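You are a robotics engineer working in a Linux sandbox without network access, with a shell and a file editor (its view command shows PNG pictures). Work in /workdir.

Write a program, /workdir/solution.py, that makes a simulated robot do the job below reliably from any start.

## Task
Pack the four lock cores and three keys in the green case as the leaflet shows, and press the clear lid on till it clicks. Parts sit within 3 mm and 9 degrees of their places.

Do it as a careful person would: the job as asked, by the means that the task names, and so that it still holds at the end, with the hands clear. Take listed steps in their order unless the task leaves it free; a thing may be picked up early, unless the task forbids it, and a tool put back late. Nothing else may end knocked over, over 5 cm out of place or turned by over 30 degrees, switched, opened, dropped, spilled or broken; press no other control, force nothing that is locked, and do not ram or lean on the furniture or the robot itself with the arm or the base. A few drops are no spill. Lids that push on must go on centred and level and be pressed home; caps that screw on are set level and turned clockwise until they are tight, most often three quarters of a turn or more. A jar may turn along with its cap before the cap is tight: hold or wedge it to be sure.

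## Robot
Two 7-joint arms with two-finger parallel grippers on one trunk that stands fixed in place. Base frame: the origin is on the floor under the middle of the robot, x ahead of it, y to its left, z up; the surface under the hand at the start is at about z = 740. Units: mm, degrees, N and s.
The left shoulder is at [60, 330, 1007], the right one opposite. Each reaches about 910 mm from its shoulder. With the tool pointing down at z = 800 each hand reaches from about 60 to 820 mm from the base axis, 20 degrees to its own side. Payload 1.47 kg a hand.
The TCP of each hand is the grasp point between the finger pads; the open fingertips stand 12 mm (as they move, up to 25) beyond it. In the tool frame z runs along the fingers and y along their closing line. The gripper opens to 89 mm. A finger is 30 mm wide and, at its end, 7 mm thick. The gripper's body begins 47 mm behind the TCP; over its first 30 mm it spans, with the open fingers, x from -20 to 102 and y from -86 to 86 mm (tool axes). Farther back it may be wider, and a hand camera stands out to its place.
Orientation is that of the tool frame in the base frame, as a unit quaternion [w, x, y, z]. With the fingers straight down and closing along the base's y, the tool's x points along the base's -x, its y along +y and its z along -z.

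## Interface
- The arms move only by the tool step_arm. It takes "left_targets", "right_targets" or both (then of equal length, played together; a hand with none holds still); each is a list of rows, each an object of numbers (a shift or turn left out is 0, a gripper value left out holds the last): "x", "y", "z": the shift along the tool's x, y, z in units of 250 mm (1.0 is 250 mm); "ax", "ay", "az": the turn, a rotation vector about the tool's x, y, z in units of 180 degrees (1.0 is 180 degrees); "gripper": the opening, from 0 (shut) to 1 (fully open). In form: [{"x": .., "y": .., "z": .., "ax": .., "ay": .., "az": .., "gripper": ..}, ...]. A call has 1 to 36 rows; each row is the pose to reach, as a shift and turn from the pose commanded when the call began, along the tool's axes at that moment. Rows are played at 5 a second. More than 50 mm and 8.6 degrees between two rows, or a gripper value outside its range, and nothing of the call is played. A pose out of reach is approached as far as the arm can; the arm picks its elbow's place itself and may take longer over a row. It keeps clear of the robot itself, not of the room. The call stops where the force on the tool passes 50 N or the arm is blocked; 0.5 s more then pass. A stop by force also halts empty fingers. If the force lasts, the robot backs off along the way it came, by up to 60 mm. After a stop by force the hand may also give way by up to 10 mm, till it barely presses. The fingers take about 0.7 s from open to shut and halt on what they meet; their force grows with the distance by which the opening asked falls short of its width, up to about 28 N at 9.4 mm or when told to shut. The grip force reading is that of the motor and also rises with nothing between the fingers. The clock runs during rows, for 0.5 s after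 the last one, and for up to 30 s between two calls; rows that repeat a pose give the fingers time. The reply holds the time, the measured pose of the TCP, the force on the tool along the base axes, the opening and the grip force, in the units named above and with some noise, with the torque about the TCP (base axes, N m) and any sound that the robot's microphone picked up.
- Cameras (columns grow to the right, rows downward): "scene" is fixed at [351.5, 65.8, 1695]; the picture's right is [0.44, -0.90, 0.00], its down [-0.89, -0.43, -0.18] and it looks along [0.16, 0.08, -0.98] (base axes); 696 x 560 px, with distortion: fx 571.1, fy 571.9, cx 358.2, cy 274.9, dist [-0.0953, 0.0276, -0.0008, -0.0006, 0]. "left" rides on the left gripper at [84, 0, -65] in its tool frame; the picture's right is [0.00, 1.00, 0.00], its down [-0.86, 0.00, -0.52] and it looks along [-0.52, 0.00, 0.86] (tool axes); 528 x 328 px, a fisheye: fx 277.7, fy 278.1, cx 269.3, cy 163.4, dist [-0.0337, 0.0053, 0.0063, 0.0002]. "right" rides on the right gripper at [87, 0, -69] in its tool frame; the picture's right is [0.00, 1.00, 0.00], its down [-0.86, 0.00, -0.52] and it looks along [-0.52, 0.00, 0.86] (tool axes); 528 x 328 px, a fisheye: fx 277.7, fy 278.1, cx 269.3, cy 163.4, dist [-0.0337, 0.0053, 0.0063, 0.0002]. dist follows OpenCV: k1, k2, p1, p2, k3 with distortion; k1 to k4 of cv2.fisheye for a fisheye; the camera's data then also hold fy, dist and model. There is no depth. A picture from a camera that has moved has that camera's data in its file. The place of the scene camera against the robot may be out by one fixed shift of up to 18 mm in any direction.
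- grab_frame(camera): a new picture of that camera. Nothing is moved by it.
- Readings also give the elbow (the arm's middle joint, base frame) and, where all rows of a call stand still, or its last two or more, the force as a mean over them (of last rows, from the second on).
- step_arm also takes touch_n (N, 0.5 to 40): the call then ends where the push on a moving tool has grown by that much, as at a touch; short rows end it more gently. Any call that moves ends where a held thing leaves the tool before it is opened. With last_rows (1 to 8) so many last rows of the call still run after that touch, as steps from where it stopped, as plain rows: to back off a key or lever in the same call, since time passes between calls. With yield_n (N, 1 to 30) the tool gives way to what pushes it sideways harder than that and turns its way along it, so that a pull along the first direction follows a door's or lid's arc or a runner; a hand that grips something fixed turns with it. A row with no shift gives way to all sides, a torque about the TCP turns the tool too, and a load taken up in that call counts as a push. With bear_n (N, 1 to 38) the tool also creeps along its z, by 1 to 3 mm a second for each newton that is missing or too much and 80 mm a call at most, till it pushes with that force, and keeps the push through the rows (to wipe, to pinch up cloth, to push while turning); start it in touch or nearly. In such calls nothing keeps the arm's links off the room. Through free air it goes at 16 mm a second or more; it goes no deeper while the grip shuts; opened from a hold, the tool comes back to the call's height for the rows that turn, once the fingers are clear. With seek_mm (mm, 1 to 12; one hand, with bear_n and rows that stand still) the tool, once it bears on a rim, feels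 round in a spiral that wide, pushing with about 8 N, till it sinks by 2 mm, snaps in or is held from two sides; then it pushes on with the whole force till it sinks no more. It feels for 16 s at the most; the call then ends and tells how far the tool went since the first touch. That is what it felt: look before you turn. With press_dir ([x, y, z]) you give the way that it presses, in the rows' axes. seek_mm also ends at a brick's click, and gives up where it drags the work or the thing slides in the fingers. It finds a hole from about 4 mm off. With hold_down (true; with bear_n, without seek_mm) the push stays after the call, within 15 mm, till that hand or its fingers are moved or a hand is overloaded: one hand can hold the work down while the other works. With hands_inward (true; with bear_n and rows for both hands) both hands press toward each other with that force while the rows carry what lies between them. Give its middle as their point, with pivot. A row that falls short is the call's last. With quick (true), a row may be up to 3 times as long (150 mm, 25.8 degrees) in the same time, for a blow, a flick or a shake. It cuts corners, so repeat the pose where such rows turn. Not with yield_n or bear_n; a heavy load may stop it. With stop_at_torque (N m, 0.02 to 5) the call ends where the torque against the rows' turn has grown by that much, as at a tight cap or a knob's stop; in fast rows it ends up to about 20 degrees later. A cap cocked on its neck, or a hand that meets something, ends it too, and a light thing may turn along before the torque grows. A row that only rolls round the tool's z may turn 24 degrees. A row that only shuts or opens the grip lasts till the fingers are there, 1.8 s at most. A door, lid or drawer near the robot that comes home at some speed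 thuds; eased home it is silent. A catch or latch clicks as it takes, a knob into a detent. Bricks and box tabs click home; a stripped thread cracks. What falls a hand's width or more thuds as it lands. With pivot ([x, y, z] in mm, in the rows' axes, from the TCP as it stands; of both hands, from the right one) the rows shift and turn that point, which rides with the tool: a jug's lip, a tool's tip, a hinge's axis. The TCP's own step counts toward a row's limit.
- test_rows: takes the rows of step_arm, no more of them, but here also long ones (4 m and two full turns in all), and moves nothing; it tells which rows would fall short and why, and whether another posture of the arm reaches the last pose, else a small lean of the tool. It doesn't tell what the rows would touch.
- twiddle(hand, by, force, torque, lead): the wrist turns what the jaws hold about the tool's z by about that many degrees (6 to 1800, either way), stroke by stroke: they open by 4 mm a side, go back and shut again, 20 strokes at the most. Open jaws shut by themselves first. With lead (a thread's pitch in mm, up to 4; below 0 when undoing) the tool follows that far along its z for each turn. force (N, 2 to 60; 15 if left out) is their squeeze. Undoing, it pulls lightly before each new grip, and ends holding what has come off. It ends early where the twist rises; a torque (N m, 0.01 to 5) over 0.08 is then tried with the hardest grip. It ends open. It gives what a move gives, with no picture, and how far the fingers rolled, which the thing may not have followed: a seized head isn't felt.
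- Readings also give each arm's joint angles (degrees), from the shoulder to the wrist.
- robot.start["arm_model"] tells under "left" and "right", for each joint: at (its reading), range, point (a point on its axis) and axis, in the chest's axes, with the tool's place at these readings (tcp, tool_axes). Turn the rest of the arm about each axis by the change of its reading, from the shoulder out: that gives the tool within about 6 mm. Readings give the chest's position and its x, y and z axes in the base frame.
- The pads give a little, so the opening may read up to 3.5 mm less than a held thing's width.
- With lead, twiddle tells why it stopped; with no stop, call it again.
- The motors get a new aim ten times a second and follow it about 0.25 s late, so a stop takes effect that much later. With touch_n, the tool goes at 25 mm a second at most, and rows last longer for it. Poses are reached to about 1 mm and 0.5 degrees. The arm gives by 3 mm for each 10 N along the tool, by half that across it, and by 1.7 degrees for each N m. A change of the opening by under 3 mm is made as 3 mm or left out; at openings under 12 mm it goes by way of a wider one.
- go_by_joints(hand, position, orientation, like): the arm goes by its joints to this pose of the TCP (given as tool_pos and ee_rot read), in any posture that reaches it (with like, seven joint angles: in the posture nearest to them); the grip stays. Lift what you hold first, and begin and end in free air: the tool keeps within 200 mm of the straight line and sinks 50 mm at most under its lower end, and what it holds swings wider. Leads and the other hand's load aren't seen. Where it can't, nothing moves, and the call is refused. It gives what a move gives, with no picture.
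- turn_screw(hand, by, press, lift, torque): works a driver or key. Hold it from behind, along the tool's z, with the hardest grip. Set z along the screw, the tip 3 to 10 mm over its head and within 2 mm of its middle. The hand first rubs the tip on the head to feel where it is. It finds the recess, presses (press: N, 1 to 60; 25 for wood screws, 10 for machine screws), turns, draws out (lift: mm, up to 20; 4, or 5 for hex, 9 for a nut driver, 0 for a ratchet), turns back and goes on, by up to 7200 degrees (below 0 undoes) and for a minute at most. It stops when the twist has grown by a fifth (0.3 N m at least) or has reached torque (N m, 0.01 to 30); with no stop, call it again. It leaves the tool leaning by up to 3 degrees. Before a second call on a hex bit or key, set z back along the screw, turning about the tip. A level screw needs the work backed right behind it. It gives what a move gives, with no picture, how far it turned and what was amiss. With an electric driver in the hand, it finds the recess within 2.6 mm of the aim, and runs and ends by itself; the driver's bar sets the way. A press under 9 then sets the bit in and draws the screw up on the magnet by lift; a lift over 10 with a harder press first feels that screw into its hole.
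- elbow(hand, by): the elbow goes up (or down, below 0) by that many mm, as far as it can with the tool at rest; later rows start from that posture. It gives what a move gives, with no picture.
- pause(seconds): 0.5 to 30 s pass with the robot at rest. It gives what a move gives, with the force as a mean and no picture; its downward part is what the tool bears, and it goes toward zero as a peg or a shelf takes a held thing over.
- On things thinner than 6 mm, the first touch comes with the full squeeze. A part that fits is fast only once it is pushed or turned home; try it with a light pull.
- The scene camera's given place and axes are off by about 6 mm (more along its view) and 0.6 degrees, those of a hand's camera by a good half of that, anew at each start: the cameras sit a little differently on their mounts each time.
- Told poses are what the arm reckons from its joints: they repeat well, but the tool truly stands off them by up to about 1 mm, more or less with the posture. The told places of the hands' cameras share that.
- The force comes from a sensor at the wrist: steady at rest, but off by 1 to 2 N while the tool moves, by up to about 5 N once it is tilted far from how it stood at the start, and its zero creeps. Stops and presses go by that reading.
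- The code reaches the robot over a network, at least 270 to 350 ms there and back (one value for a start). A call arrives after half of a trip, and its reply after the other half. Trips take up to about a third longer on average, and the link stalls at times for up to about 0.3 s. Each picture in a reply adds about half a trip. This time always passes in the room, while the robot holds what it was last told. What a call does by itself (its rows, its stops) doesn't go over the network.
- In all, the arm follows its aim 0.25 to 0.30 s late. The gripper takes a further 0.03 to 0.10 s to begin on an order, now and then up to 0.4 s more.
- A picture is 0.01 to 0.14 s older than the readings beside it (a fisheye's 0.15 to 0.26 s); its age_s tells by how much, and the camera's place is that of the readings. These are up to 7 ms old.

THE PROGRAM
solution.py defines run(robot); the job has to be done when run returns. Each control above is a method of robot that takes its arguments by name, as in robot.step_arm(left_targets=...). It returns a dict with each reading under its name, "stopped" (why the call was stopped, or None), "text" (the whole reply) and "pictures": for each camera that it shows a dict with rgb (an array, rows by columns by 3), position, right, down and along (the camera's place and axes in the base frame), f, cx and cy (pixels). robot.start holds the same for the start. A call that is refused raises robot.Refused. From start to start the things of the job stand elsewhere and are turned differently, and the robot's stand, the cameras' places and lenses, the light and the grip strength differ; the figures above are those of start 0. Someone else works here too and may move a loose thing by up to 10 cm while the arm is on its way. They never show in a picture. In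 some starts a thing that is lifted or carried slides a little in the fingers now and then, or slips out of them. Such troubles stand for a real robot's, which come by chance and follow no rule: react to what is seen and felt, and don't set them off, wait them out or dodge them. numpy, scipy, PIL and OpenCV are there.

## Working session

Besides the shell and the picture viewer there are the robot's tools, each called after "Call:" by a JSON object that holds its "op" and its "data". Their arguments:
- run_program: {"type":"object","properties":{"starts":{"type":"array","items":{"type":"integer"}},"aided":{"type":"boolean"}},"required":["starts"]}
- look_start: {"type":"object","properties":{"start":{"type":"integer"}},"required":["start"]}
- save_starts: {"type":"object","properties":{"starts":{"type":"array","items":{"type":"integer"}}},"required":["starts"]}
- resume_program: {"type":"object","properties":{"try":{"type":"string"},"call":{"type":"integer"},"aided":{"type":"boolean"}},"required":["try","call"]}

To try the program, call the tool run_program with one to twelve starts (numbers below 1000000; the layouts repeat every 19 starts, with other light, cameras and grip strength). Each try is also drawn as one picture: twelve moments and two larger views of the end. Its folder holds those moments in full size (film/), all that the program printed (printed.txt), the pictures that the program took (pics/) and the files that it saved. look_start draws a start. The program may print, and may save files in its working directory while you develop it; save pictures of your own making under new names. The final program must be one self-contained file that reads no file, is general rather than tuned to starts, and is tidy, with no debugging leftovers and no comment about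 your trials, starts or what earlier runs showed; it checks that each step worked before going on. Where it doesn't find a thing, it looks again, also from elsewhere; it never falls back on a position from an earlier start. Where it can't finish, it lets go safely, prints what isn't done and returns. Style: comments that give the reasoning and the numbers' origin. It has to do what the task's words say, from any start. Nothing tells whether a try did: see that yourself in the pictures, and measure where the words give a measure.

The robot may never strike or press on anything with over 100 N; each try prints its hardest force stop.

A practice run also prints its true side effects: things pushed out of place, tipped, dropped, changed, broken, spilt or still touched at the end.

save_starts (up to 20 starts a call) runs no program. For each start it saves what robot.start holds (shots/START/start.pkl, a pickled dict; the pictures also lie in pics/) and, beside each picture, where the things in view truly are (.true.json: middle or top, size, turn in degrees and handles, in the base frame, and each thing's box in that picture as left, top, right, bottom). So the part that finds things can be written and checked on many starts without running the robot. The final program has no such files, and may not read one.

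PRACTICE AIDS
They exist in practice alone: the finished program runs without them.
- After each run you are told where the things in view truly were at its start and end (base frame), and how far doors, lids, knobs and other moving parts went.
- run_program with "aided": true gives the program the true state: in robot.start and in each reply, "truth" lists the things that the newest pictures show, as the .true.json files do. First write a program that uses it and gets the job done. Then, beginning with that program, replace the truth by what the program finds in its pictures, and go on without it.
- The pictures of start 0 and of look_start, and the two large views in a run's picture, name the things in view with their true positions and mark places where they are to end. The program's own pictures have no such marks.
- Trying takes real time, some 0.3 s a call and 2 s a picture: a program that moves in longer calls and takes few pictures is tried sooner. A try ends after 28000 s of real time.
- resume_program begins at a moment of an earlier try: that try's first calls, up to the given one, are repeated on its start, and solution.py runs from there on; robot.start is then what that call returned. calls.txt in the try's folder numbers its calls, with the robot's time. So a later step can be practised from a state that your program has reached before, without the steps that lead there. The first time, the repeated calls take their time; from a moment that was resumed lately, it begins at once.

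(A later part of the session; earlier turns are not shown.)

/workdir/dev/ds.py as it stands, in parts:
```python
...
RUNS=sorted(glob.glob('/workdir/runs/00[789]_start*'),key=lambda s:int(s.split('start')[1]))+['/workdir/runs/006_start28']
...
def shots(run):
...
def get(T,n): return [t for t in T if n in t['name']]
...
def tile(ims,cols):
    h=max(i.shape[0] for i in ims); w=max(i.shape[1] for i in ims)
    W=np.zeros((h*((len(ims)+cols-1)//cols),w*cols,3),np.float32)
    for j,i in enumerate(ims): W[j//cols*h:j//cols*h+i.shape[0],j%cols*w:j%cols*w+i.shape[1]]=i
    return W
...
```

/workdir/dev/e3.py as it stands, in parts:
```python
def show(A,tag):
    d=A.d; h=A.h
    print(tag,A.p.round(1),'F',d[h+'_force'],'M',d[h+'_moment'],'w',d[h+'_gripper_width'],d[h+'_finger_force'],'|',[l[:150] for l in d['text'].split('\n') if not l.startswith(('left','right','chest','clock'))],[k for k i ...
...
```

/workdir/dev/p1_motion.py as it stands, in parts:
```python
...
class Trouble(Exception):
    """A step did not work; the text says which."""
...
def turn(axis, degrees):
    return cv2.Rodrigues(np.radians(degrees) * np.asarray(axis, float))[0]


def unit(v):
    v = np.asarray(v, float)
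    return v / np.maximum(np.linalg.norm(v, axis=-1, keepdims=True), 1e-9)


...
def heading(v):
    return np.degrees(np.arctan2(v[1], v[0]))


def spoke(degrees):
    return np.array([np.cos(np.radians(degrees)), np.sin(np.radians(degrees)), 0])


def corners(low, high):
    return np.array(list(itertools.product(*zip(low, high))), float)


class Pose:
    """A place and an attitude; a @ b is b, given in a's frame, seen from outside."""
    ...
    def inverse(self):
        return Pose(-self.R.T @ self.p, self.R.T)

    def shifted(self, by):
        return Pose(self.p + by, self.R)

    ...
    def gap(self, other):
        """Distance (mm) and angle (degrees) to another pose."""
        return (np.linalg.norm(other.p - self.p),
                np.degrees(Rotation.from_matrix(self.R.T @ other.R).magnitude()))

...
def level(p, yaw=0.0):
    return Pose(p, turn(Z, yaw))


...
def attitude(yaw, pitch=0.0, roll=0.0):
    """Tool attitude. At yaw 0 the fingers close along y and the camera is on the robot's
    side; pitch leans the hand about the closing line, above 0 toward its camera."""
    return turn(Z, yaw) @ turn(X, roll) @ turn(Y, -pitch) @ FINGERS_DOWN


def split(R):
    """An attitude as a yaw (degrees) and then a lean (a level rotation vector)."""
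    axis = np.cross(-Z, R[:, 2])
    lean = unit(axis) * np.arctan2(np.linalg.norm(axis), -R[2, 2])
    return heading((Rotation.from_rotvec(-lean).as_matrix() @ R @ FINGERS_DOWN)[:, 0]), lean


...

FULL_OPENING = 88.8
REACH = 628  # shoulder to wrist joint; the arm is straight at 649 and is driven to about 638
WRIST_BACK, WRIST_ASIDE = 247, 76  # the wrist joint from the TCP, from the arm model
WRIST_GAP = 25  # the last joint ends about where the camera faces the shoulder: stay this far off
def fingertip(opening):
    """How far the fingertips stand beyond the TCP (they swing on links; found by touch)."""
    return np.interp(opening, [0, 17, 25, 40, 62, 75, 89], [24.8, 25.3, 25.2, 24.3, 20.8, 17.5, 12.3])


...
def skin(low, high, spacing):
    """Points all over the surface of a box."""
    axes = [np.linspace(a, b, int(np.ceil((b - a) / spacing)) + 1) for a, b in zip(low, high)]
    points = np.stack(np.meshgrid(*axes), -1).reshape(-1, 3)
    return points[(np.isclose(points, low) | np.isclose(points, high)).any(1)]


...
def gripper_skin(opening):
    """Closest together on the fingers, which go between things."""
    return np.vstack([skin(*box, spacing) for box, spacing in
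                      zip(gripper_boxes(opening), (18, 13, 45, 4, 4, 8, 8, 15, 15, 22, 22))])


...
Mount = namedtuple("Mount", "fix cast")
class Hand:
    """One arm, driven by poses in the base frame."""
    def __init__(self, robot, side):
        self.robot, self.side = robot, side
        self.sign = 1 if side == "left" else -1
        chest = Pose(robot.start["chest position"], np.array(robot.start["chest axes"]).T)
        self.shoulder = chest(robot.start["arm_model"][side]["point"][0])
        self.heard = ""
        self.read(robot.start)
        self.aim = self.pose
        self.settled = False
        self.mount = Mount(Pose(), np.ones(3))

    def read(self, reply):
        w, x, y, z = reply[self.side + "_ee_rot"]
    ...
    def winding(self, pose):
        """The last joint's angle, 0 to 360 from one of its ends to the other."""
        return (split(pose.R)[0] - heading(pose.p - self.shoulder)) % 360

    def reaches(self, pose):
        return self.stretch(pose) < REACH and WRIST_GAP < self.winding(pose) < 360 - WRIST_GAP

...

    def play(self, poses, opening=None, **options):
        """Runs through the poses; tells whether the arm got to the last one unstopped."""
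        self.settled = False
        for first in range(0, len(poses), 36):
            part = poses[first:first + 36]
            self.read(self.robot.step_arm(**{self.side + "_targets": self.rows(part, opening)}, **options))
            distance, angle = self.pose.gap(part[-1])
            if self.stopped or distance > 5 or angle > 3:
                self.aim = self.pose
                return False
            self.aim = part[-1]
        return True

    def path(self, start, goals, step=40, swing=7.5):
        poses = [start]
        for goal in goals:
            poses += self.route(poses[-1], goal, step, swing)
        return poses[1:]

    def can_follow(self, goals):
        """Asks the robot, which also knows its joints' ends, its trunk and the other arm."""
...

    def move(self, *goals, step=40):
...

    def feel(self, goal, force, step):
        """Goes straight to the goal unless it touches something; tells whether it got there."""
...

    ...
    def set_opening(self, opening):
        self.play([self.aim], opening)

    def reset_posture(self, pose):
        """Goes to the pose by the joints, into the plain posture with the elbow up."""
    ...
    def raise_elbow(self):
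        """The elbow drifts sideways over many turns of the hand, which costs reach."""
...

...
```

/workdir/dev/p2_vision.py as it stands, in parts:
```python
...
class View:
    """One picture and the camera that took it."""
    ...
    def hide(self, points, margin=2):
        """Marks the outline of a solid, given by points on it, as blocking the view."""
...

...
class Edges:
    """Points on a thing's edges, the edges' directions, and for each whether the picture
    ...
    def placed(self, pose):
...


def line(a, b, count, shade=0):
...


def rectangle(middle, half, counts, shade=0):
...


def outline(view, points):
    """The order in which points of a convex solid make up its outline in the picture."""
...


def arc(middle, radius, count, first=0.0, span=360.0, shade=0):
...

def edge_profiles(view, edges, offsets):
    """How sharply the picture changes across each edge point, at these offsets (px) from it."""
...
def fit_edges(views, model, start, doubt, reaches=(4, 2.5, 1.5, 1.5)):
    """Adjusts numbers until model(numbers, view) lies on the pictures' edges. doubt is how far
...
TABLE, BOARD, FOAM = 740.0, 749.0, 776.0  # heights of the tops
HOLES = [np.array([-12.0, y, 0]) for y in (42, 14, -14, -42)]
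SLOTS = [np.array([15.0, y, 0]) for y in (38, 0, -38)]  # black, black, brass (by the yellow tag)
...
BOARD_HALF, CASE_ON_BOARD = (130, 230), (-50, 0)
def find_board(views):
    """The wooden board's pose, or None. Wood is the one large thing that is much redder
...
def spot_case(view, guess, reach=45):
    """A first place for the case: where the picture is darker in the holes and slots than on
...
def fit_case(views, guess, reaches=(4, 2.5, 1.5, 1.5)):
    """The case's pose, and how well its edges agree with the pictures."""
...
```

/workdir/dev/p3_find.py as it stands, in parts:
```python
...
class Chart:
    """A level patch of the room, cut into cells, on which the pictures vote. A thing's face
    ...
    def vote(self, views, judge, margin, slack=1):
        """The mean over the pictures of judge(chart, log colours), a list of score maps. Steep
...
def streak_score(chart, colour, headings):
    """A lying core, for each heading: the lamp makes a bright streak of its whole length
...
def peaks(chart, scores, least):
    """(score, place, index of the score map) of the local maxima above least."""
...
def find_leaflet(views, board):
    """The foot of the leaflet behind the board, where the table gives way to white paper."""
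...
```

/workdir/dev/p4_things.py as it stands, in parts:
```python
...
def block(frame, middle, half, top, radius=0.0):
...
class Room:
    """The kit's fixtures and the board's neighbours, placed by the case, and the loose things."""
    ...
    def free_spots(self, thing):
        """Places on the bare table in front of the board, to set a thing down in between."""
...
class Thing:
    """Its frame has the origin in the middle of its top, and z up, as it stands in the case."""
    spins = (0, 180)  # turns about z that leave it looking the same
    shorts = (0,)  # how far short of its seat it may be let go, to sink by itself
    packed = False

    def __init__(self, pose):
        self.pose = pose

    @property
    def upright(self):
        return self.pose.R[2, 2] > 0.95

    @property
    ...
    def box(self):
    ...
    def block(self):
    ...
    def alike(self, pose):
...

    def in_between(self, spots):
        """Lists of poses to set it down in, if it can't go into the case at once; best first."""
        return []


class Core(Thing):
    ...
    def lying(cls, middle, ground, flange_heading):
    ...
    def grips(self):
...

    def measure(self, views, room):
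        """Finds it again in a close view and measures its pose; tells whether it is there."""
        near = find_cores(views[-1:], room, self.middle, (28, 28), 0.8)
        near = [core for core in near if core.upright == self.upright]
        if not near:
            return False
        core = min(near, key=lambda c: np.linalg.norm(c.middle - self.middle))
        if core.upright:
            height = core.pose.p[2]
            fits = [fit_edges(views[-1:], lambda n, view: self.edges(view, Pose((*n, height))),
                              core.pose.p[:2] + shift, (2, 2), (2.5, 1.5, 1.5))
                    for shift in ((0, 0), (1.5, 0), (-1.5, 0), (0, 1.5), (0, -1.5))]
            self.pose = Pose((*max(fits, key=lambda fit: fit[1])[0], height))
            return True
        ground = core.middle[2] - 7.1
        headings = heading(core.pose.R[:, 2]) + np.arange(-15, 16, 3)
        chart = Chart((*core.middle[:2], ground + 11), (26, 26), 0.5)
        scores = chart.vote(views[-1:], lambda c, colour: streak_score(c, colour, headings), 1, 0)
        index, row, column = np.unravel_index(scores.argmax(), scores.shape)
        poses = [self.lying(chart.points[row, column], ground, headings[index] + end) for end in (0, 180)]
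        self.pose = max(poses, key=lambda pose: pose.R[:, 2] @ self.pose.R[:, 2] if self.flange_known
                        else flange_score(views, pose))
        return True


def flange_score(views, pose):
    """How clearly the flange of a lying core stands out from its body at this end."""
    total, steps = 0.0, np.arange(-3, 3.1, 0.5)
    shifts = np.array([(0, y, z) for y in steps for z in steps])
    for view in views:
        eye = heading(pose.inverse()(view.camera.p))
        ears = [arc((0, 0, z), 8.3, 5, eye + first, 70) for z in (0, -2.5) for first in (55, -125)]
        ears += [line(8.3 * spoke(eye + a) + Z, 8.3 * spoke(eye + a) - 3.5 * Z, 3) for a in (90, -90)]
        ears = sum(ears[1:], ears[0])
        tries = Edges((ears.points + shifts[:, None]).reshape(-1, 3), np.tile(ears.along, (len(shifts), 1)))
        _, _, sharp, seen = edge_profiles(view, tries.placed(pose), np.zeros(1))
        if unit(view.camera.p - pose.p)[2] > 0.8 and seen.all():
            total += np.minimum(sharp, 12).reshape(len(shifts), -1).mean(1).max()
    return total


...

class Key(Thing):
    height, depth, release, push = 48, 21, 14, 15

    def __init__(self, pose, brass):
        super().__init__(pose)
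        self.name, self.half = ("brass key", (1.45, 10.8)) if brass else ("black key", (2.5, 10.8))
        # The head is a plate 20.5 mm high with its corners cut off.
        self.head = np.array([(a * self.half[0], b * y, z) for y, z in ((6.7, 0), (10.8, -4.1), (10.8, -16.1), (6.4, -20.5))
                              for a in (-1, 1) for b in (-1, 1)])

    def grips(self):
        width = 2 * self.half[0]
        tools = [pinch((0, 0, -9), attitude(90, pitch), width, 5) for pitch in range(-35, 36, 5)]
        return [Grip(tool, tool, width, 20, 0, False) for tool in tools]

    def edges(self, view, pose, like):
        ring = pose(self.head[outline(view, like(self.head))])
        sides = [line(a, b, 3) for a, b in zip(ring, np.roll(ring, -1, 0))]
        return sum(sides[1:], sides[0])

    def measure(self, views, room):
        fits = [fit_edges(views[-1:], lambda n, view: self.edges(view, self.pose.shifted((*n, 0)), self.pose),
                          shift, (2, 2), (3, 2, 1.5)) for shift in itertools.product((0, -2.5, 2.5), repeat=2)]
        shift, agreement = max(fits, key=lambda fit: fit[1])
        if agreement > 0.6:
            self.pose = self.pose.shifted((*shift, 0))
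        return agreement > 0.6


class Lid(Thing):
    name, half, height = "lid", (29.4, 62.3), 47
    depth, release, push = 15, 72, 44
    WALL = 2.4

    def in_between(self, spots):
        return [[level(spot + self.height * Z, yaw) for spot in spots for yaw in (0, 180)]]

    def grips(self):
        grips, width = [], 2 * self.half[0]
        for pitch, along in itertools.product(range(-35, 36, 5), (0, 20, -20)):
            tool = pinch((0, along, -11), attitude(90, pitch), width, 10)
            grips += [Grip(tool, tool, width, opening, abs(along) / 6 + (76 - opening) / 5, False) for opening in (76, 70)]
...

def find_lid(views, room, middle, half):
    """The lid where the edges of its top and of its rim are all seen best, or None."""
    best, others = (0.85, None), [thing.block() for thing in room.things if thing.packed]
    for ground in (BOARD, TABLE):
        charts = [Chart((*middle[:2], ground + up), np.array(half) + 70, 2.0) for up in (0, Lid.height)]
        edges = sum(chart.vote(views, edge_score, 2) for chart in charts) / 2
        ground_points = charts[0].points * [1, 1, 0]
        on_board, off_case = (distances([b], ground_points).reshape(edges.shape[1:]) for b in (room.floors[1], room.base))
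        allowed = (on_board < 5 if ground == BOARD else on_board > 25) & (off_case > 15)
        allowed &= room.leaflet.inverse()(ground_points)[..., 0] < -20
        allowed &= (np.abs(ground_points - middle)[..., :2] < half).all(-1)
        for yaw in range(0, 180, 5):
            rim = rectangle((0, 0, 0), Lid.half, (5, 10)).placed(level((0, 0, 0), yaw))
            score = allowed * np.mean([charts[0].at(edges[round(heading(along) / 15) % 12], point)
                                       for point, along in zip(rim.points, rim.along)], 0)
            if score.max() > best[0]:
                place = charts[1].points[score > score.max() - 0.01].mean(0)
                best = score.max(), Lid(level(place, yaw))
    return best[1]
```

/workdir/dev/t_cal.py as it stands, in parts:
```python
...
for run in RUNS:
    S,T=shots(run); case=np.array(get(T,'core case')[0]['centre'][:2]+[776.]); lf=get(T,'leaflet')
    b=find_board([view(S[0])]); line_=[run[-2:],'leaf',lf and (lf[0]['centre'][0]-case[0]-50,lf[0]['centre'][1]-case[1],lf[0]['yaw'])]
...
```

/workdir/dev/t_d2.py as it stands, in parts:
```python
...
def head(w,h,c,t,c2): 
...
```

View /workdir/v/o1.png

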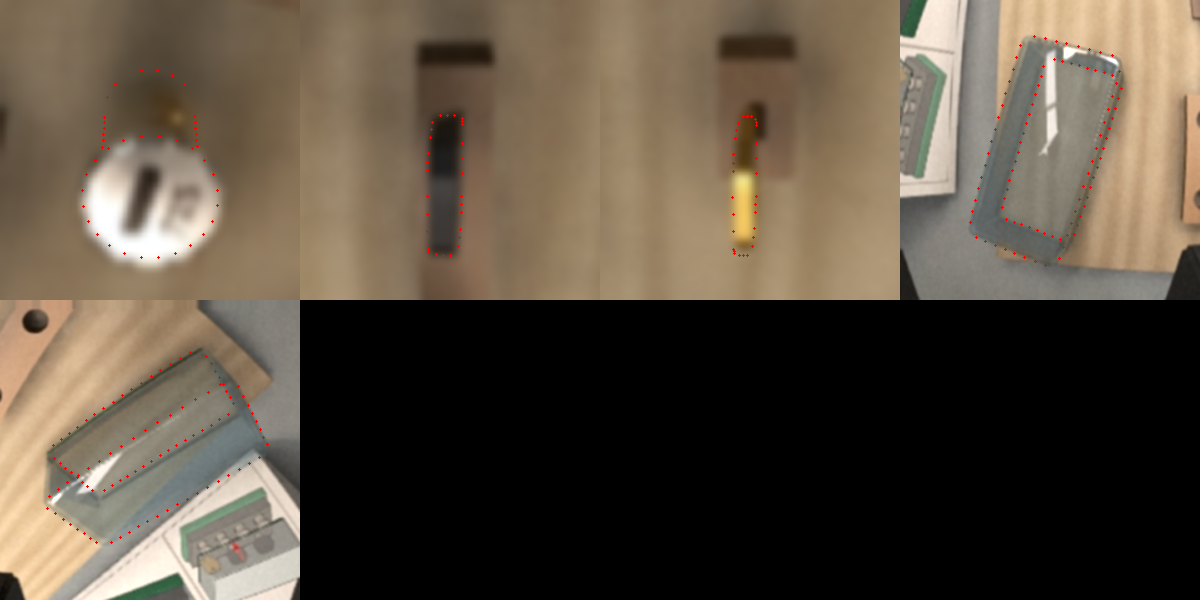

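```bash
cd /workdir/dev; python3 - <<'E'
s=open('p4_things.py').read()
a=s.index('    def measure(self, views, room):\n        """Finds it again'); b=s.index('class Key(Thing)')
s=s[:a]+'''    def measure(self, views, room):
        """Finds it again in close views and measures its pose; tells whether it is there."""
        return self.measure_standing(views) if self.upright else self.measure_lying(views)

    def measure_standing(self, views):
        # At the board's edge, only two close views tell whether it is on the board or on the table.
        starts = []
        for height in {TABLE + self.height, BOARD + self.height, round(self.pose.p[2])}:
            chart = Chart((*self.pose.p[:2], height), (36, 36), 1.0)
            starts += [point for _, point, _ in sorted(peaks(chart, chart.vote(views, face_score, 4), 0.5),
                                                       key=lambda peak: -peak[0])[:2]]
        fits = [fit_edges(views, lambda n, view: self.edges(view, Pose(n)), start, (2, 2, 2), (3, 2, 1.5))
                for start in starts if np.linalg.norm((start - self.pose.p)[:2]) < 17]
        place, agreement = max(fits, key=lambda fit: fit[1], default=(None, 0))
        if agreement > 0.45:
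            self.pose = Pose(place)
        return agreement > 0.45

    def measure_lying(self, views):
        ground, middle, yaw = self.middle[2] - 7.1, self.middle, heading(self.pose.R[:, 2])
        for half, grain, turns in ((40, 1.5, np.arange(-90, 90, 10)), (24, 0.5, np.arange(-10, 11, 2))):
            chart = Chart((*middle[:2], ground + 11), (half, half), grain)
            scores = chart.vote(views, lambda c, colour: streak_score(c, colour, yaw + turns), 1, int(grain > 1))
            index, row, column = np.unravel_index(scores.argmax(), scores.shape)
            middle, yaw = chart.points[row, column], yaw + turns[index]
        if scores.max() < 0.6:
            return False
        ends = [self.lying(middle, ground, yaw + end) for end in (0, 180)]
        clearness = np.array([[flange_score(view, pose) for pose in ends] for view in views])
        self.pose = ends[0 if self.flange_known else clearness[clearness.all(1)].sum(0).argmax()]
        return True


def flange_score(view, pose):
    """How clearly the flange of a lying core stands out from its body at this end; 0 if unseen."""
    eye, steps = heading(pose.inverse()(view.camera.p)), np.arange(-3, 3.1, 0.5)
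    ears = [arc((0, 0, z), 8.3, 5, eye + first, 70) for z in (0, -2.5) for first in (55, -125)]
    ears += [line(8.3 * spoke(eye + a) + Z, 8.3 * spoke(eye + a) - 3.5 * Z, 3) for a in (90, -90)]
    ears, shifts = sum(ears[1:], ears[0]), np.array([(0, y, z) for y in steps for z in steps])
    tries = Edges((ears.points + shifts[:, None]).reshape(-1, 3), np.tile(ears.along, (len(shifts), 1)))
    _, _, sharp, seen = edge_profiles(view, tries.placed(pose), np.zeros(1))
    return seen.all() * np.minimum(sharp, 12).reshape(len(shifts), -1).mean(1).max()


def find_cores(views, room, middle, half):
    """The loose cores in a patch of the room, the clearest first."""
    found, headings = [], np.arange(0, 180, 15)
    for ground in (TABLE, BOARD, FOAM):
        faces, streaks = (Chart((*middle[:2], ground + up), half, 1.5) for up in (Core.height, 11))
        bare = room.bare(faces.points, ground, 4)
        if ground != FOAM:  # there, each slot looks like a keyway
            for score, point, _ in peaks(faces, bare * faces.vote(views, face_score, 10), 0.9):
                found.append((score, Core(Pose(point))))
        scores = streaks.vote(views, lambda chart, colour: streak_score(chart, colour, headings), 12)
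        for score, point, index in peaks(streaks, bare * scores, 0.9):
            found.append((score, Core(Core.lying(point, ground, headings[index]))))
    cores = []
    for _, core in sorted(found, key=lambda pair: -pair[0]):
        if all(np.linalg.norm((core.middle - other.middle)[:2]) > 16 for other in cores):
            cores.append(core)
    return cores


'''+s[b:]
a=s.index('    def edges(self, view, pose, like):\n        ring'); b=s.index('class Lid(Thing)')
s=s[:a]+'''    def edges(self, view, pose, like):
        """The head's top, and its outline as seen at the pose like."""
        ring, edges = self.head[outline(view, like(self.head))], rectangle((0, 0, 0), (self.half[0], 6.7), (3, 5))
        for a, b in zip(ring, np.roll(ring, -1, 0)):
            edges += line(a, b, int(np.linalg.norm(b - a) / 2.5) + 1)
        return edges.placed(pose)

    def measure(self, views, room):
        fits = [fit_edges(views, lambda n, view: self.edges(view, self.pose.shifted(n), self.pose),
                          (*shift, 0), (2, 2, 1), (3, 2, 1.5)) for shift in itertools.product((0, -2.5, 2.5), repeat=2)]
        shift, agreement = max(fits, key=lambda fit: fit[1])
        if agreement > 0.5:
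            self.pose = self.pose.shifted(shift)
        return agreement > 0.5


'''+s[b:]
a=s.index('    def measure(self, views, room):\n        lid = find_lid'); b=s.index('def find_lid')
s=s[:a]+'''    def measure(self, views, room):
        lid = find_lid(views, room, self.middle, (30, 30))
        if lid is None:
            return False
        fits = [fit_edges(views, lambda n, view: self.edges(view, start @ level(n[:3], n[3]), start),
                          (0, 0, 0, 0), (4, 4, 1, 3), (6, 4, 2.5, 1.5)) + (start,) for start in (lid.pose, self.pose)]
        numbers, agreement, start = max(fits, key=lambda fit: fit[1])
        if agreement > 0.45:
            self.pose = start @ level(numbers[:3], numbers[3])
        return agreement > 0.45


'''+s[b:]
s=s.replace("def find_lid(views, room, middle, half):\n    \"\"\"The lid where the edges of its top and of its rim are all seen best, or None.\"\"\"\n    best, others = (0.85, None), [thing.block() for thing in room.things if thing.packed]","def find_lid(views, room, middle, half):\n    \"\"\"The lid where the edges of its top and of its rim are all seen best, or None.\"\"\"\n    best = 0.84, None")
open('p4_things.py','w').write(s)
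E
cat > p5_job.py <<'E'


# ---------------------------------------------------------------- planning

CRUISE = 826  # nothing of the kit is higher than the lid on the case, at 808
Plan = namedtuple("Plan", "cost hand grip pick place goal final")


class Planner:
    """Chooses poses and ways that the arms reach and that keep clear of the room."""

    def __init__(self, room, hands):
        self.room, self.hands = room, hands

    def cost(self, hand, pose, opening, blocks):
        """How unhandy a pose is: leaning, near the arm's limits or near things. Infinite if it won't do."""
        if not hand.reaches(pose) or not hand.reaches(self.raised(pose, opening)):
            return np.inf
        gaps = self.room.gaps(pose(gripper_skin(round(opening))), blocks)
        if gaps.min() < 2:
            return np.inf
        lean, stretch = np.degrees(np.arccos(np.clip(-pose.R[2, 2], -1, 1))), hand.stretch(pose)
        return (lean / 10 + np.maximum(7 - gaps, 0).sum() + max(stretch - 590, 0) / 20 + max(400 - stretch, 0) / 30
                + max(abs(hand.winding(pose) - 180) - 130, 0) / 20)

    def plans(self, thing, goals, final, favourite, held=None):
        """Ways to bring the thing to one of the goals, pairs of a pose and its cost; the best first.
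        held is the hand and the grip, if it is in a hand already."""
        plans, everything, others = [], self.room.blocks(), self.room.blocks(without=thing)
        starts = thing.alike(thing.pose) if thing.upright else [thing.pose]
        for hand, grip in [held] if held else itertools.product(self.hands, thing.grips()):
            if grip.rough and final:
                continue
            picks = [(0, hand.aim)] if held else [(self.cost(hand, pose, grip.opening, everything), pose)
                                                  for pose in (start @ grip.tool for start in starts)]
            picks = [pick for pick in picks if pick[0] < np.inf]
            if not picks:
                continue
            choices = []
            for goal, extra in goals:
                place = goal @ grip.held
                if place.R[2, 2] < -0.3:  # leaning further, the arm would sweep the table
                    extra += self.cost(hand, place, thing.letting_go(grip), others) + grip.cost + (hand is not favourite)
                    choices += [Plan(cost + extra + abs(hand.winding(pick) - hand.winding(place)) / 200,
                                     hand, grip, pick, place, goal, final) for cost, pick in picks if extra < np.inf]
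            plans += sorted(choices, key=lambda plan: plan.cost)[:3]
        return sorted(plans, key=lambda plan: plan.cost)

    @staticmethod
    def raised(pose, opening, load=(), height=CRUISE):
        """The pose, lifted till the gripper and its load (points in the tool frame) are that high."""
        lowest = pose(np.vstack([gripper_skin(round(opening)), np.reshape(load, (-1, 3))]))[:, 2].min()
        return pose.shifted(max(height - lowest, 0) * Z)

    def viewpoint(self, hand, target, like, distance, opening, suits=lambda sight: True):
        """A pose with the target ahead of the fingers, as like the given attitude as can be.
        suits is asked about the direction from the target to the camera."""
        outward = np.cross(unit((target - hand.shoulder) * [1, 1, 0]), Z)
        changes = itertools.product(range(0, 41, 5), range(-180, 180, 20), range(-60, 41, 10))
        for lean, spin, tilt in sorted(changes, key=lambda c: c[0] + abs(c[1]) / 4 + abs(c[2])):
            R = turn(outward, lean) @ turn(Z, spin) @ like @ turn(Y, -tilt)
            pose = Pose(target - R @ (10, 0, distance), R)
            if (R[2, 2] < -0.72 and suits(unit(pose(CAMERA) - target)) and hand.reaches(pose)
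                    and hand.reaches(self.raised(pose, opening))
                    and self.room.gaps(pose(gripper_skin(round(opening))), self.room.blocks()).min() > 12):
                return pose
        return None

    def ways(self, hand, start, goal, opening, thing=None, load=()):
        """Lists of poses that lead up, over and down to the goal: straight, higher, or with the
        turn made in the open, in front of the case."""
        points, blocks = np.vstack([gripper_skin(round(opening)), np.reshape(load, (-1, 3))]), self.room.blocks(thing)
        a, b = (self.raised(pose, opening, load) for pose in (start, goal))
        least = min(10, *(self.room.gaps(pose(points), blocks).min() - 1 for pose in (a, b)))
        middle = (a.p + b.p) / 2
        detours = [[], [Pose(middle + 50 * Z, a.R), Pose(middle + 50 * Z, b.R)]]
        for ahead, up in ((-60, 30), (-160, 70)):
            spot = [self.room.board.p[0] + ahead, np.clip(middle[1], -150, 150), max(a.p[2], b.p[2]) + up]
            detours.append([Pose(spot, a.R), Pose(spot, b.R)])
        for detour in detours:
            if all(hand.stretch(pose) < REACH + 6 and self.room.gaps(pose(points), blocks).min() > least
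                   for pose in hand.path(a, detour + [b], 25)):
                yield [pose for pose in [a] + detour + [b] if min(pose.gap(start)[0], pose.gap(goal)[0]) > 1] + [goal]


# ---------------------------------------------------------------- the job

class Lost(Trouble):
    """A thing is not where it was thought to be."""


class Job:
    def __init__(self, robot):
        self.robot = robot
        self.hands = [Hand(robot, "left"), Hand(robot, "right")]
        self.busy = None  # the one arm that is not parked
        self.room = self.planner = None
        self.held = None  # the thing in the busy hand, and the grip
        self.done = []

    # ---- moving about

    @staticmethod
    def parking(hand):
        """Beside the board and well above it, clear of the other arm and of the scene camera's view."""
        return Pose((580, 440 * hand.sign, 990), attitude(90 * hand.sign))

    def park(self):
        hand, self.busy = self.busy, None
        if hand is not None:
            self.travel(hand, self.parking(hand))
            self.busy = None
            if abs(hand.joints[2]) > 25:
                hand.reset_posture(self.parking(hand))

    def take_turn(self, hand):
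        if self.busy not in (None, hand):
            self.park()
        self.busy = hand

    def load(self):
        if self.held is None:
            return None, ()
        thing, grip = self.held
        return thing, grip.held.inverse()(skin(*thing.box, 12))

    def travel(self, hand, goal):
        self.take_turn(hand)
        hand.raise_elbow()
        for way in self.planner.ways(hand, hand.aim, goal, hand.opening, *self.load()):
            if hand.can_follow(way):
                return hand.move(*way)
        raise Trouble(f"no clear way for the {hand.side} arm")

    def look(self, hand):
        """A picture from the hand, less what is hidden by its load and by the things in the case."""
        view = hand.look()
        if self.held is not None and not isinstance(self.held[0], Lid):
            view.hide(hand.pose(self.load()[1]))
        return view

    def look_at(self, hand, target, like, distance, suits=lambda sight: sight[2] > 0.6):
        """A list with one picture of the target, or with none if the hand can't get there."""
        pose = self.planner.viewpoint(hand, target, like, distance, hand.opening, suits)
        if pose is None:
            return []
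        self.travel(hand, pose)
        return [self.look(hand)]

    # ---- finding things

    def find_kit(self):
        for hand in self.hands:
            hand.reset_posture(self.parking(hand))
        board = find_board([View(self.robot.grab_frame(camera="scene")["pictures"]["scene"])])
        for hand, x in itertools.product(self.hands, (520, 400)):
            if board is None:
                hand.move(Pose((x, 120 * hand.sign, 1080), attitude(90 * hand.sign, -15)))
                board = find_board([hand.look()])
                hand.move(self.parking(hand))
        if board is None:
            raise Trouble("the kit's board was not found")
        self.room = Room(board @ Pose((*CASE_ON_BOARD, FOAM - BOARD)))
        self.planner = Planner(self.room, self.hands)

    def calibrate(self, hand):
        """The camera sits some millimetres off its told place: look at the case from all round."""
        yaw = 90 * hand.sign
        for distance, reach in ((170, 60), (220, 110)):
            spots = [spot_case(view, self.room.case, reach)
                     for view in self.look_at(hand, self.room.case.p, attitude(yaw, -25), distance)]
            if not spots or spots[0] is None:
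                continue
            self.room.place(spots[0])
            views = []
            for like in (attitude(yaw, -20), attitude(yaw, 10), attitude(180, -10), attitude(-yaw)):
                views += self.look_at(hand, self.room.case.p, like, distance / 2)
            result = calibrate(views, self.room.case)
            if result is not None:
                hand.mount, hand.case = result
                return self.room.place(hand.case)
        raise Trouble(f"the {hand.side} hand's camera did not find the case")

    def sweep(self, hand, shift):
        """Pictures from above of this hand's half of the table."""
        views, board = [], self.room.board
        self.take_turn(hand)
        if hand.opening < 80:
            self.rise(hand)
            hand.set_opening(FULL_OPENING)
        for y in (0, 110, 220, 330):
            target = board((-30 + shift[0], (y + shift[1]) * hand.sign, 0))
            views += self.look_at(hand, target, attitude(90 * hand.sign, -20), 190)
        for view in views:
            view.camera = view.camera.shifted((self.room.case.p - hand.case.p) * [1, 1, 0])  # the arms differ a little
        return views

    def take_stock(self, views):
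        """Replaces the record of the loose cores and the lid by what these pictures show."""
        room, middle, half = self.room, self.room.board((-70, 0, 0)), (230, 375)
        room.leaflet = find_leaflet(views, room.board) or room.leaflet
        room.things = [thing for thing in room.things if thing.packed or isinstance(thing, Key)]
        missing = len(HOLES) - sum(isinstance(thing, Core) for thing in room.things)
        room.things += filter(None, [find_lid(views, room, middle, half)])
        if missing:
            room.things += find_cores(views, room, middle, half)[:missing]
        log("stock", [(t.name, (t.middle - room.board.p).round().tolist(), t.upright) for t in room.things if not t.packed])

    def survey(self, attempt):
        """Looks over the table again, each time from other places."""
        shift = [(0, 0), (-90, -55), (50, 30), (-140, 0)][attempt % 4]
        hands = sorted(self.hands, key=lambda hand: hand is not self.busy)
        self.take_stock([view for hand in hands for view in self.sweep(hand, shift)])

    # ---- handling

    def rise(self, hand, height=CRUISE):
        goal = self.planner.raised(hand.aim, hand.opening, self.load()[1], height)
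        if goal.p[2] > hand.aim.p[2] + 0.5:
            hand.move(goal, step=25)

    def choose(self, thing, seat):
        """The best plan that the robot can follow: into the seat, else to a handier pose on the table."""
        into = [(pose.shifted(short * Z), short / 3) for short in thing.shorts for pose in thing.alike(seat)]
        stages = [(into, True)] + [([(pose, 0) for pose in poses], False)
                                   for poses in thing.in_between(self.room.free_spots(thing))]
        for goals, final in stages:
            plans = self.planner.plans(thing, goals, final, self.busy)
            for plan in plans[:12]:
                self.take_turn(plan.hand)
                over = [self.planner.raised(pose, plan.grip.opening) for pose in (plan.pick, plan.place)]
                if plan.hand.can_follow([over[0], plan.pick, over[0], over[1], plan.place]):
                    log("plan", thing.name, plan.hand.side, "final", final, "cost", round(plan.cost, 1), "pick", att(plan.pick), "place", att(plan.place), "goal", (plan.goal.p - self.room.case.p).round(1))
                    return plan
                log("refused", plan.hand.side, att(plan.pick), att(plan.place))
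        raise Trouble(f"no way to take the {thing.name}")

    def inspect(self, thing, plan):
        """Measures the thing from two sides, last from about where the hand will take it."""
        hand, target = plan.hand, thing.pose.p
        self.take_turn(hand)
        self.rise(hand)
        hand.set_opening(plan.grip.opening)
        last = self.planner.viewpoint(hand, target, plan.pick.R, thing.distance, hand.opening, lambda s: s[2] > 0.7)
        if last is None:
            raise Trouble(f"the {thing.name} can't be looked at")
        other = unit(last(CAMERA) - target)
        views = self.look_at(hand, target, last.R, thing.distance, lambda s: s[2] > 0.8 and s @ other < 0.88)
        self.travel(hand, last)
        before = thing.pose
        if not thing.measure(views + [self.look(hand)], self.room):
            raise Lost(f"the {thing.name} is not where it was")
        log("measured", (thing.pose.p - before.p).round(1), thing.pose.p.round(1), round(before.gap(thing.pose)[1], 1))

    def pick(self, thing, plan):
        hand, grip = plan.hand, plan.grip
        self.travel(hand, self.planner.raised(plan.pick, hand.opening, height=min(CRUISE, thing.block().top + 25)))
        if abs(hand.opening - grip.opening) > 3:
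            hand.set_opening(grip.opening)
        if not hand.feel(plan.pick, 5, 5) and hand.pose.gap(plan.pick)[0] > 2.5:
            raise Lost(f"the fingers met something on the way to the {thing.name}")
        hand.set_opening(0)
        log("gripped", hand.opening, hand.squeeze, hand.force, "off", (hand.pose.p - plan.pick.p).round(1))
        if isinstance(thing, Core) and not thing.upright and abs(hand.opening - Core.BODY) < 1.5:
            thing.pose, thing.flange_known = Core.lying(thing.middle, thing.middle[2] - 7.1, heading(-thing.pose.R[:, 2])), True
            raise Trouble("that was the core's thin end")
        if not -2 < hand.opening - grip.width < (8 if grip.rough and grip.width > 20 else 1.5):
            raise Lost(f"the grip on the {thing.name} reads {hand.opening} mm")
        self.held = thing, grip
        self.rise(hand)
        self.check_hold(hand)

    def check_hold(self, hand):
        thing, grip = self.held
        if hand.opening < 0.6 * grip.width:
            raise Lost(f"the {thing.name} slipped out of the fingers")

    def let_go(self, hand):
        thing, grip = self.held
        hand.set_opening(thing.letting_go(grip))
        thing.pose, self.held = hand.pose @ grip.held.inverse(), None

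    def set_down(self, plan):
        """Sets the held thing down by touch."""
        hand, thing = plan.hand, self.held[0]
        self.travel(hand, plan.place.shifted(25 * Z))
        self.check_hold(hand)
        hand.feel(plan.place.shifted(8 * Z), 4, 5) and hand.feel(plan.place.shifted(-10 * Z), 3, 1.2)
        log("set down", (hand.pose.p - plan.place.p).round(1), hand.force, hand.opening)
        self.let_go(hand)
        thing.pose, thing.flange_known = plan.goal, True
        self.rise(hand)

    def aim_at_case(self, hand):
        """The case's pose as this arm reckons it in this posture."""
        view = self.look(hand)
        for thing in self.room.things:
            if thing.packed:
                view.hide(thing.pose(corners((*thing.box[0][:2], thing.depth - thing.height), thing.box[1])))
        case, agreement = fit_case([view], hand.case)
        log("case", (case.p - hand.case.p).round(1), round(case.yaw - hand.case.yaw, 2), round(agreement, 2))
        return (case if agreement > 0.5 and case.gap(hand.case)[0] < 5 else hand.case), view

    def insert(self, plan):
        """Puts the held thing into its seat. Where it lands on the rim instead, it is lifted
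        and tried a little aside, mostly along the pads, where it may have slid."""
        hand, (thing, grip) = plan.hand, self.held
        self.travel(hand, self.planner.raised(plan.place, hand.opening, self.load()[1]))
        self.check_hold(hand)
        case, view = self.aim_at_case(hand)
        goal = case @ self.room.case.inverse() @ plan.goal
        place = goal @ grip.held
        way_in = case.p[2] - (goal.p[2] - thing.height)
        along, across = unit(np.cross(place.R[:, 1], Z)), unit(place.R[:, 1] * [1, 1, 0])
        hand.move(place.shifted((hand.aim.p[2] - place.p[2]) * Z))
        hand.feel(place.shifted((way_in + 6) * Z), 4, 5)
        rim = 2.0  # how deep the thing may seem to be while it is still on the rim
        for a, b in SEARCH:
            spot = place.shifted(a * along + b * across)
            hand.move(spot.shifted((hand.aim.p[2] - spot.p[2]) * Z))
            arrived = hand.feel(spot, 7, 1.5)
            self.check_hold(hand)
            depth = way_in - (hand.pose.p[2] - spot.p[2])
            log("poke", a, b, arrived, round(depth, 1), "of", round(way_in, 1), hand.force, hand.stopped)
            if arrived or depth > rim + 4:
                self.let_go(hand)
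                thing.pose = goal.shifted((case.p[2] + thing.height - thing.depth - goal.p[2]) * Z)
                return
            rim = depth if (a, b) == SEARCH[0] else max(rim, depth)
            hand.move(hand.aim.shifted((3 + max(depth, 0)) * Z))
        raise Trouble(f"the {thing.name} did not go into its seat")

    def touch_top(self, hand, top):
        """Comes down with shut fingers till they touch; returns how far above top (a pose) that was."""
        hand.feel(top.shifted(4 * Z), 3, 3) and hand.feel(top.shifted(-5 * Z), 2.5, 1)
        return hand.pose.p[2] - top.p[2]

    def press_home(self, hand, thing):
        """Feels with the shut fingertips how high the thing stands, and presses it down if need be.
        Returns how far it then stands above its seat."""
        self.rise(hand, thing.pose.p[2] + 20)
        hand.set_opening(0)
        tips = corners((-15, -7, fingertip(0)), (15, 7, fingertip(0))) @ hand.aim.R.T
        top = Pose(thing.pose.p - tips[tips[:, 2] < tips[:, 2].min() + 0.5].mean(0), hand.aim.R)
        hand.move(top.shifted(20 * Z))
        proud = self.touch_top(hand, top)
        log("felt", round(proud, 1), hand.force)
        clicks = isinstance(thing, Lid)
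        if -3 < proud < 13 and (clicks or proud > 1.5):
            for _ in range(25):  # the arm gives 0.3 mm per N, so each step adds about 5 N
                hand.play([hand.aim.shifted(-1.5 * Z)], tolerance=20)
                log("press", hand.force, round(hand.pose.p[2] - top.p[2], 1), hand.heard, hand.stopped)
                if hand.stopped or abs(hand.force[2]) > thing.push - 4 or (clicks and "snap" in hand.heard):
                    break
            hand.move(top.shifted((max(proud, 0) + 5) * Z))
            proud = self.touch_top(hand, top)
            log("felt again", round(proud, 1))
        self.rise(hand)
        return proud

    def recover(self):
        """Gets the busy hand empty and up."""
        hand = self.busy
        if hand is None:
            return
        if self.held is not None and hand.opening > 0.6 * self.held[1].width:
            thing, grip = self.held
            self.rise(hand)
            for poses in thing.in_between(self.room.free_spots(thing)):
                for plan in self.planner.plans(thing, [(pose, 0) for pose in poses], False, hand, (hand, grip))[:1]:
                    return self.set_down(plan)
        self.held = None
        if hand.squeeze > 5 and hand.opening > 1:
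            hand.set_opening(hand.opening + 8)
        self.rise(hand)

    def pack(self, name, seat):
        """Brings one thing of this name into its seat (a pose in the case's frame)."""
        surveys = 0
        for _ in range(12):
            loose = [thing for thing in self.room.things if thing.name == name and not thing.packed]
            try:
                if not loose:
                    raise Lost(f"no {name} is in sight")
                thing = min(loose, key=lambda t: (not t.upright, t.snags, -t.pose.p[1]))
                thing.snags += 1
                self.inspect(thing, self.choose(thing, self.room.case @ seat))
                plan = self.choose(thing, self.room.case @ seat)
                self.pick(thing, plan)
                if not plan.final:
                    self.set_down(plan)
                    thing.snags = -1
                    continue
                plan.hand.heard = ""
                self.insert(plan)
                proud = self.press_home(plan.hand, thing)
                if abs(proud) < 2.5 and (name != "lid" or "snap" in plan.hand.heard):
                    thing.packed = True
                    return
                raise Lost(f"the {name} is not in its seat ({proud:+.0f} mm)")
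            except Trouble as trouble:
                print(f"{trouble}; trying again")
                self.recover()
                if isinstance(trouble, Lost):
                    surveys += 1
                    self.survey(surveys)
        raise Trouble(f"gave up on a {name}")

    def run(self):
        self.find_kit()
        views = []
        for hand in self.hands[::-1]:
            self.calibrate(hand)
            if not self.room.things:
                self.room.things = [Key(self.room.case @ Pose(top, turn(Y, -3)), brass) for top, brass in KEY_STANDS]
            views += self.sweep(hand, (0, 0))
        self.take_stock(views)
        for name, seat in STEPS:
            self.pack(name, seat)
            self.done.append(name)
        self.park()


STEPS = ([(Core.name, Pose(hole + (Core.height - Core.depth) * Z)) for hole in HOLES]
         + [(name, Pose(slot + (Key.height - Key.depth) * Z)) for name, slot in zip(["black key"] * 2 + ["brass key"], SLOTS)]
         + [(Lid.name, Pose((Lid.height - Lid.depth) * Z))])
KEY_STANDS = [((-27.4, -110, 21), False), ((-27.4, -165, 21), False), ((32.6, -137.3, 21), True)]
SEARCH = ([(0, 0), (2, 0), (-2, 0), (0, 1.5), (0, -1.5), (4, 0), (-4, 0), (2, 1.5), (-2, -1.5), (2, -1.5), (-2, 1.5)]
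          + [(a * sign, 0) for a in (6, 8, 10) for sign in (1, -1)])


def run(robot):
    job = Job(robot)
    try:
        job.run()
        print("The cores and keys are packed and the lid has clicked.")
    except (Trouble, robot.Refused) as trouble:
        print(f"Stopped: {trouble}. Not done: {', '.join(name for name, _ in STEPS[len(job.done):]) or 'parking'}.")
        try:
            job.recover()
            job.park()
        except (Trouble, robot.Refused) as trouble:
            print(f"The hand could not be cleared: {trouble}.")
E
python3 - <<'E'
s=open('p1_motion.py').read()
s=s.replace("def play(self, poses, opening=None, **options):","def play(self, poses, opening=None, tolerance=5, **options):").replace("distance > 5 or","distance > tolerance or")
s=s.replace("FULL_OPENING = 88.8\n","FULL_OPENING = 88.8\nCAMERA = (85, 0, -67)  # a hand's camera in the tool frame, near enough for planning\n")
s=s.replace("        self.mount = Mount(Pose(), np.ones(3))\n","        self.mount = Mount(Pose(), np.ones(3))\n        self.case = None  # the case's pose as this arm reckons it\n")
open('p1_motion.py','w').write(s)
s=open('p4_things.py').read()
s=s.replace("    packed = False\n","    distance = 85  # from the TCP to the thing's top, for a close look\n    packed, snags = False, 0\n")
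s=s.replace('''    def in_between(self, spots):
        """Lists''','''    def letting_go(self, grip):
        """The opening that frees it."""
        return max(self.release, grip.width + 6)

    def in_between(self, spots):
        """Lists''')
s=s.replace("    WALL = 2.4\n","    distance, WALL = 115, 2.4\n")
open('p4_things.py','w').write(s)
E
cat > rec.py <<'E'


# ---- development wrapper: records every call
import pickle as _pk, time as _tm, traceback as _tb
_cur=[None]
def att(p):
    y,l=split(p.R); return (int(round(y)),int(round(np.degrees(np.linalg.norm(l)))),int(round(np.degrees(np.arcsin(-p.R[2,0])))))
def log(*a):
    r=_cur[0]; f=open('log.txt','a'); print('[%d|%d]'%(len(r.log)-1,r.clock),*[str(x).replace('np.float64','') for x in a],file=f); f.close()
_print=print
def print(*a,**k):
    _print(*a,**k)
    if 'file' not in k: log('>>',*a)
class _Rec:
    def __init__(s,r): s._r=r; s.start=r.start; s.Refused=r.Refused; s.log=[('start',{},s._strip(r.start))]; s.tag=None; s.clock=0
    def _strip(s,d):
        d=dict(d); d['pictures']={c:{k:v for k,v in p.items() if k!='rgb'} for c,p in d.get('pictures',{}).items()}; return d
    def __getattr__(s,n):
        f=getattr(s._r,n)
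        def g(**k):
            try: d=f(**k)
            except s.Refused as e:
                s.log.append((n,k,{'refused':str(e),'pictures':{}})); log('REFUSED',n,e); raise
            e=s._strip(d); e['tag']=_tb.extract_stack(limit=6)[::-1][1:]; e['tag']=[x.name for x in e['tag']]; s.log.append((n,k,e)); s.clock=d.get('clock',s.clock)
            if d.get('stopped') and 'touch' not in str(d['stopped']) or d.get('heard'): log('**',n,d.get('stopped'),d.get('heard'))
            return d
        return g
_run=run
def run(robot):
    r=_Rec(robot); _cur[0]=r; t=_tm.time(); c=_tm.process_time()
    try: _run(r)
    except Exception: log(_tb.format_exc()); raise
    finally: log('real',int(_tm.time()-t),'cpu',int(_tm.process_time()-c)); _pk.dump(r.log,open('log.pkl','wb'))
E
cat > build.sh <<'E'
cd /workdir/dev; cat p1_motion.py p2_vision.py p3_find.py p4_things.py p5_job.py $1 rec.py > ../solution.py; python3 -m pyflakes ../solution.py 2>/dev/null; python3 -c "import ast;ast.parse(open('/workdir/solution.py').read())"
E
sh build.sh
cat > t_p.py <<'E'
from ds import *
def att(p):
    y,l=split(p.R); return (int(round(y)),int(round(np.degrees(np.linalg.norm(l)))),int(round(np.degrees(np.arcsin(-p.R[2,0])))))
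TH={'19':90,'21':-178,'23':-158,'25':102,'26':0,'27':78,'32':96}
class R: pass
for run in RUNS[int(sys.argv[1])::2]:
    L=lg.load(run); r=R(); r.start=L[0][2]; H=[Hand(r,'left'),Hand(r,'right')]
    S,T=shots(run); case=level(get(T,'core case')[0]['centre'][:2]+[776.]); room=Room(case); lf=get(T,'leaflet')[0]
    room.leaflet=level(lf['centre'][:2]+[740],lf['yaw']+90)@Pose((-96,0,0)); l=get(T,'lid')[0]
    room.things=[Key(case@Pose(top,turn(Y,-3)),b) for top,b in KEY_STANDS]+[Lid(level(l['centre'][:2]+[796],l['yaw']+90))]
    room.things+=[Core(Pose(t['centre'][:2]+[776 if t['centre'][2]>758 else 767]) if t['tilt']<20 else Core.lying(t['centre'],740,TH[run[-2:]])) for t in get(T,'matched')]
    P=Planner(room,H); busy=H[0]; out=[]; t0=time.time()
    for name,seat in STEPS:
        for k in range(4):
            thing=min([t for t in room.things if t.name==name and not t.packed],key=lambda t:(not t.upright,-t.pose.p[1])); seat_=case@seat
            into=[(p.shifted(s*Z),s/3) for s in thing.shorts for p in thing.alike(seat_)]; plan=None
            for goals,final in [(into,True)]+[([(p,0) for p in ps],False) for ps in thing.in_between(room.free_spots(thing))]:
                pl=P.plans(thing,goals,final,busy)
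                if pl: plan=pl[0]; break
            if plan is None: out.append(name+' NONE'); thing.packed=True; break
            busy=plan.hand; sh=plan.goal.p[2]-seat_.p[2]
            if plan.cost>6 or not final: out.append('%s%s %s %.0f %s %s %s'%(name[-4:],'' if final else '>',plan.hand.side[0],plan.cost,att(plan.pick),att(plan.place),'s%d'%sh if final and sh else ''))
            thing.pose=seat_ if final else plan.goal
            if final: thing.packed=True; break
    print(int(run[-2:])%19,'%.0fs'%(time.time()-t0),' | '.join(out).replace(', ',','))
E
export OMP_NUM_THREADS=1; python3 t_p.py 0 > /tmp/a & python3 t_p.py 1 >/tmp/b; wait; cat /tmp/a /tmp/b | sort -n
```

```text
0 6s core> l 11 (-90,0,0) (-165,0,0)  | core> l 15 (-165,12,12) (-165,72,-72)  |  key l 7 (90,3,0) (90,0,0) 
1 4s  key r 8 (90,3,0) (90,0,0) 
2 5s core> l 14 (2,18,18) (30,66,-66)  |  key r 7 (90,3,0) (90,0,0) 
3 5s  key r 8 (90,3,0) (90,0,0) 
4 6s core> l 14 (22,18,18) (45,66,-66)  |  key r 8 (90,3,0) (90,0,0) 
5 3s  key r 9 (-90,15,-15) (-90,15,-15)  |  key r 10 (-90,15,-15) (-90,15,-15)  | lid> l 8 (-107,28,0) (-90,0,0) 
6 4s lock core NONE |  key r 7 (90,3,0) (90,0,0) 
7 4s lock core NONE |  key l 9 (90,15,-15) (90,15,-15) 
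8 3s core> l 9 (78,0,0) (60,0,0)  | core> l 14 (-120,18,18) (-120,66,-66)  |  key r 7 (90,3,0) (90,0,0)  | lid r 8 (-95,30,-30) (-90,30,-30) 
9 2s  key r 7 (90,3,0) (90,0,0)  | lid r 7 (-108,25,-25) (-90,25,-25) 
10 3s  key r 7 (90,3,0) (90,0,0) 
11 4s  key r 7 (90,3,0) (90,0,0) 
12 5s  key l 8 (90,6,-5) (90,5,-5) 
13 2s core> l 10 (96,0,0) (75,0,0)  | core> l 14 (-105,18,18) (-90,66,-66)  |  key l 9 (90,15,-15) (90,15,-15)  |  key r 12 (-89,20,-20) (-90,20,-20)  |  key r 7 (-90,10,-10) (-90,10,-10)  | lid l 7 (168,25,-25) (90,25,-25) 
14 5s  key l 8 (90,6,-5) (90,5,-5) 
15 4s  key l 9 (90,15,-15) (90,15,-15) 
16 4s  key l 8 (90,6,-5) (90,5,-5)  | lid> l 6 (92,20,0) (90,0,0) 
17 4s  key l 7 (90,3,0) (90,0,0) 
18 4s  key r 7 (90,3,0) (90,0,0) 
```

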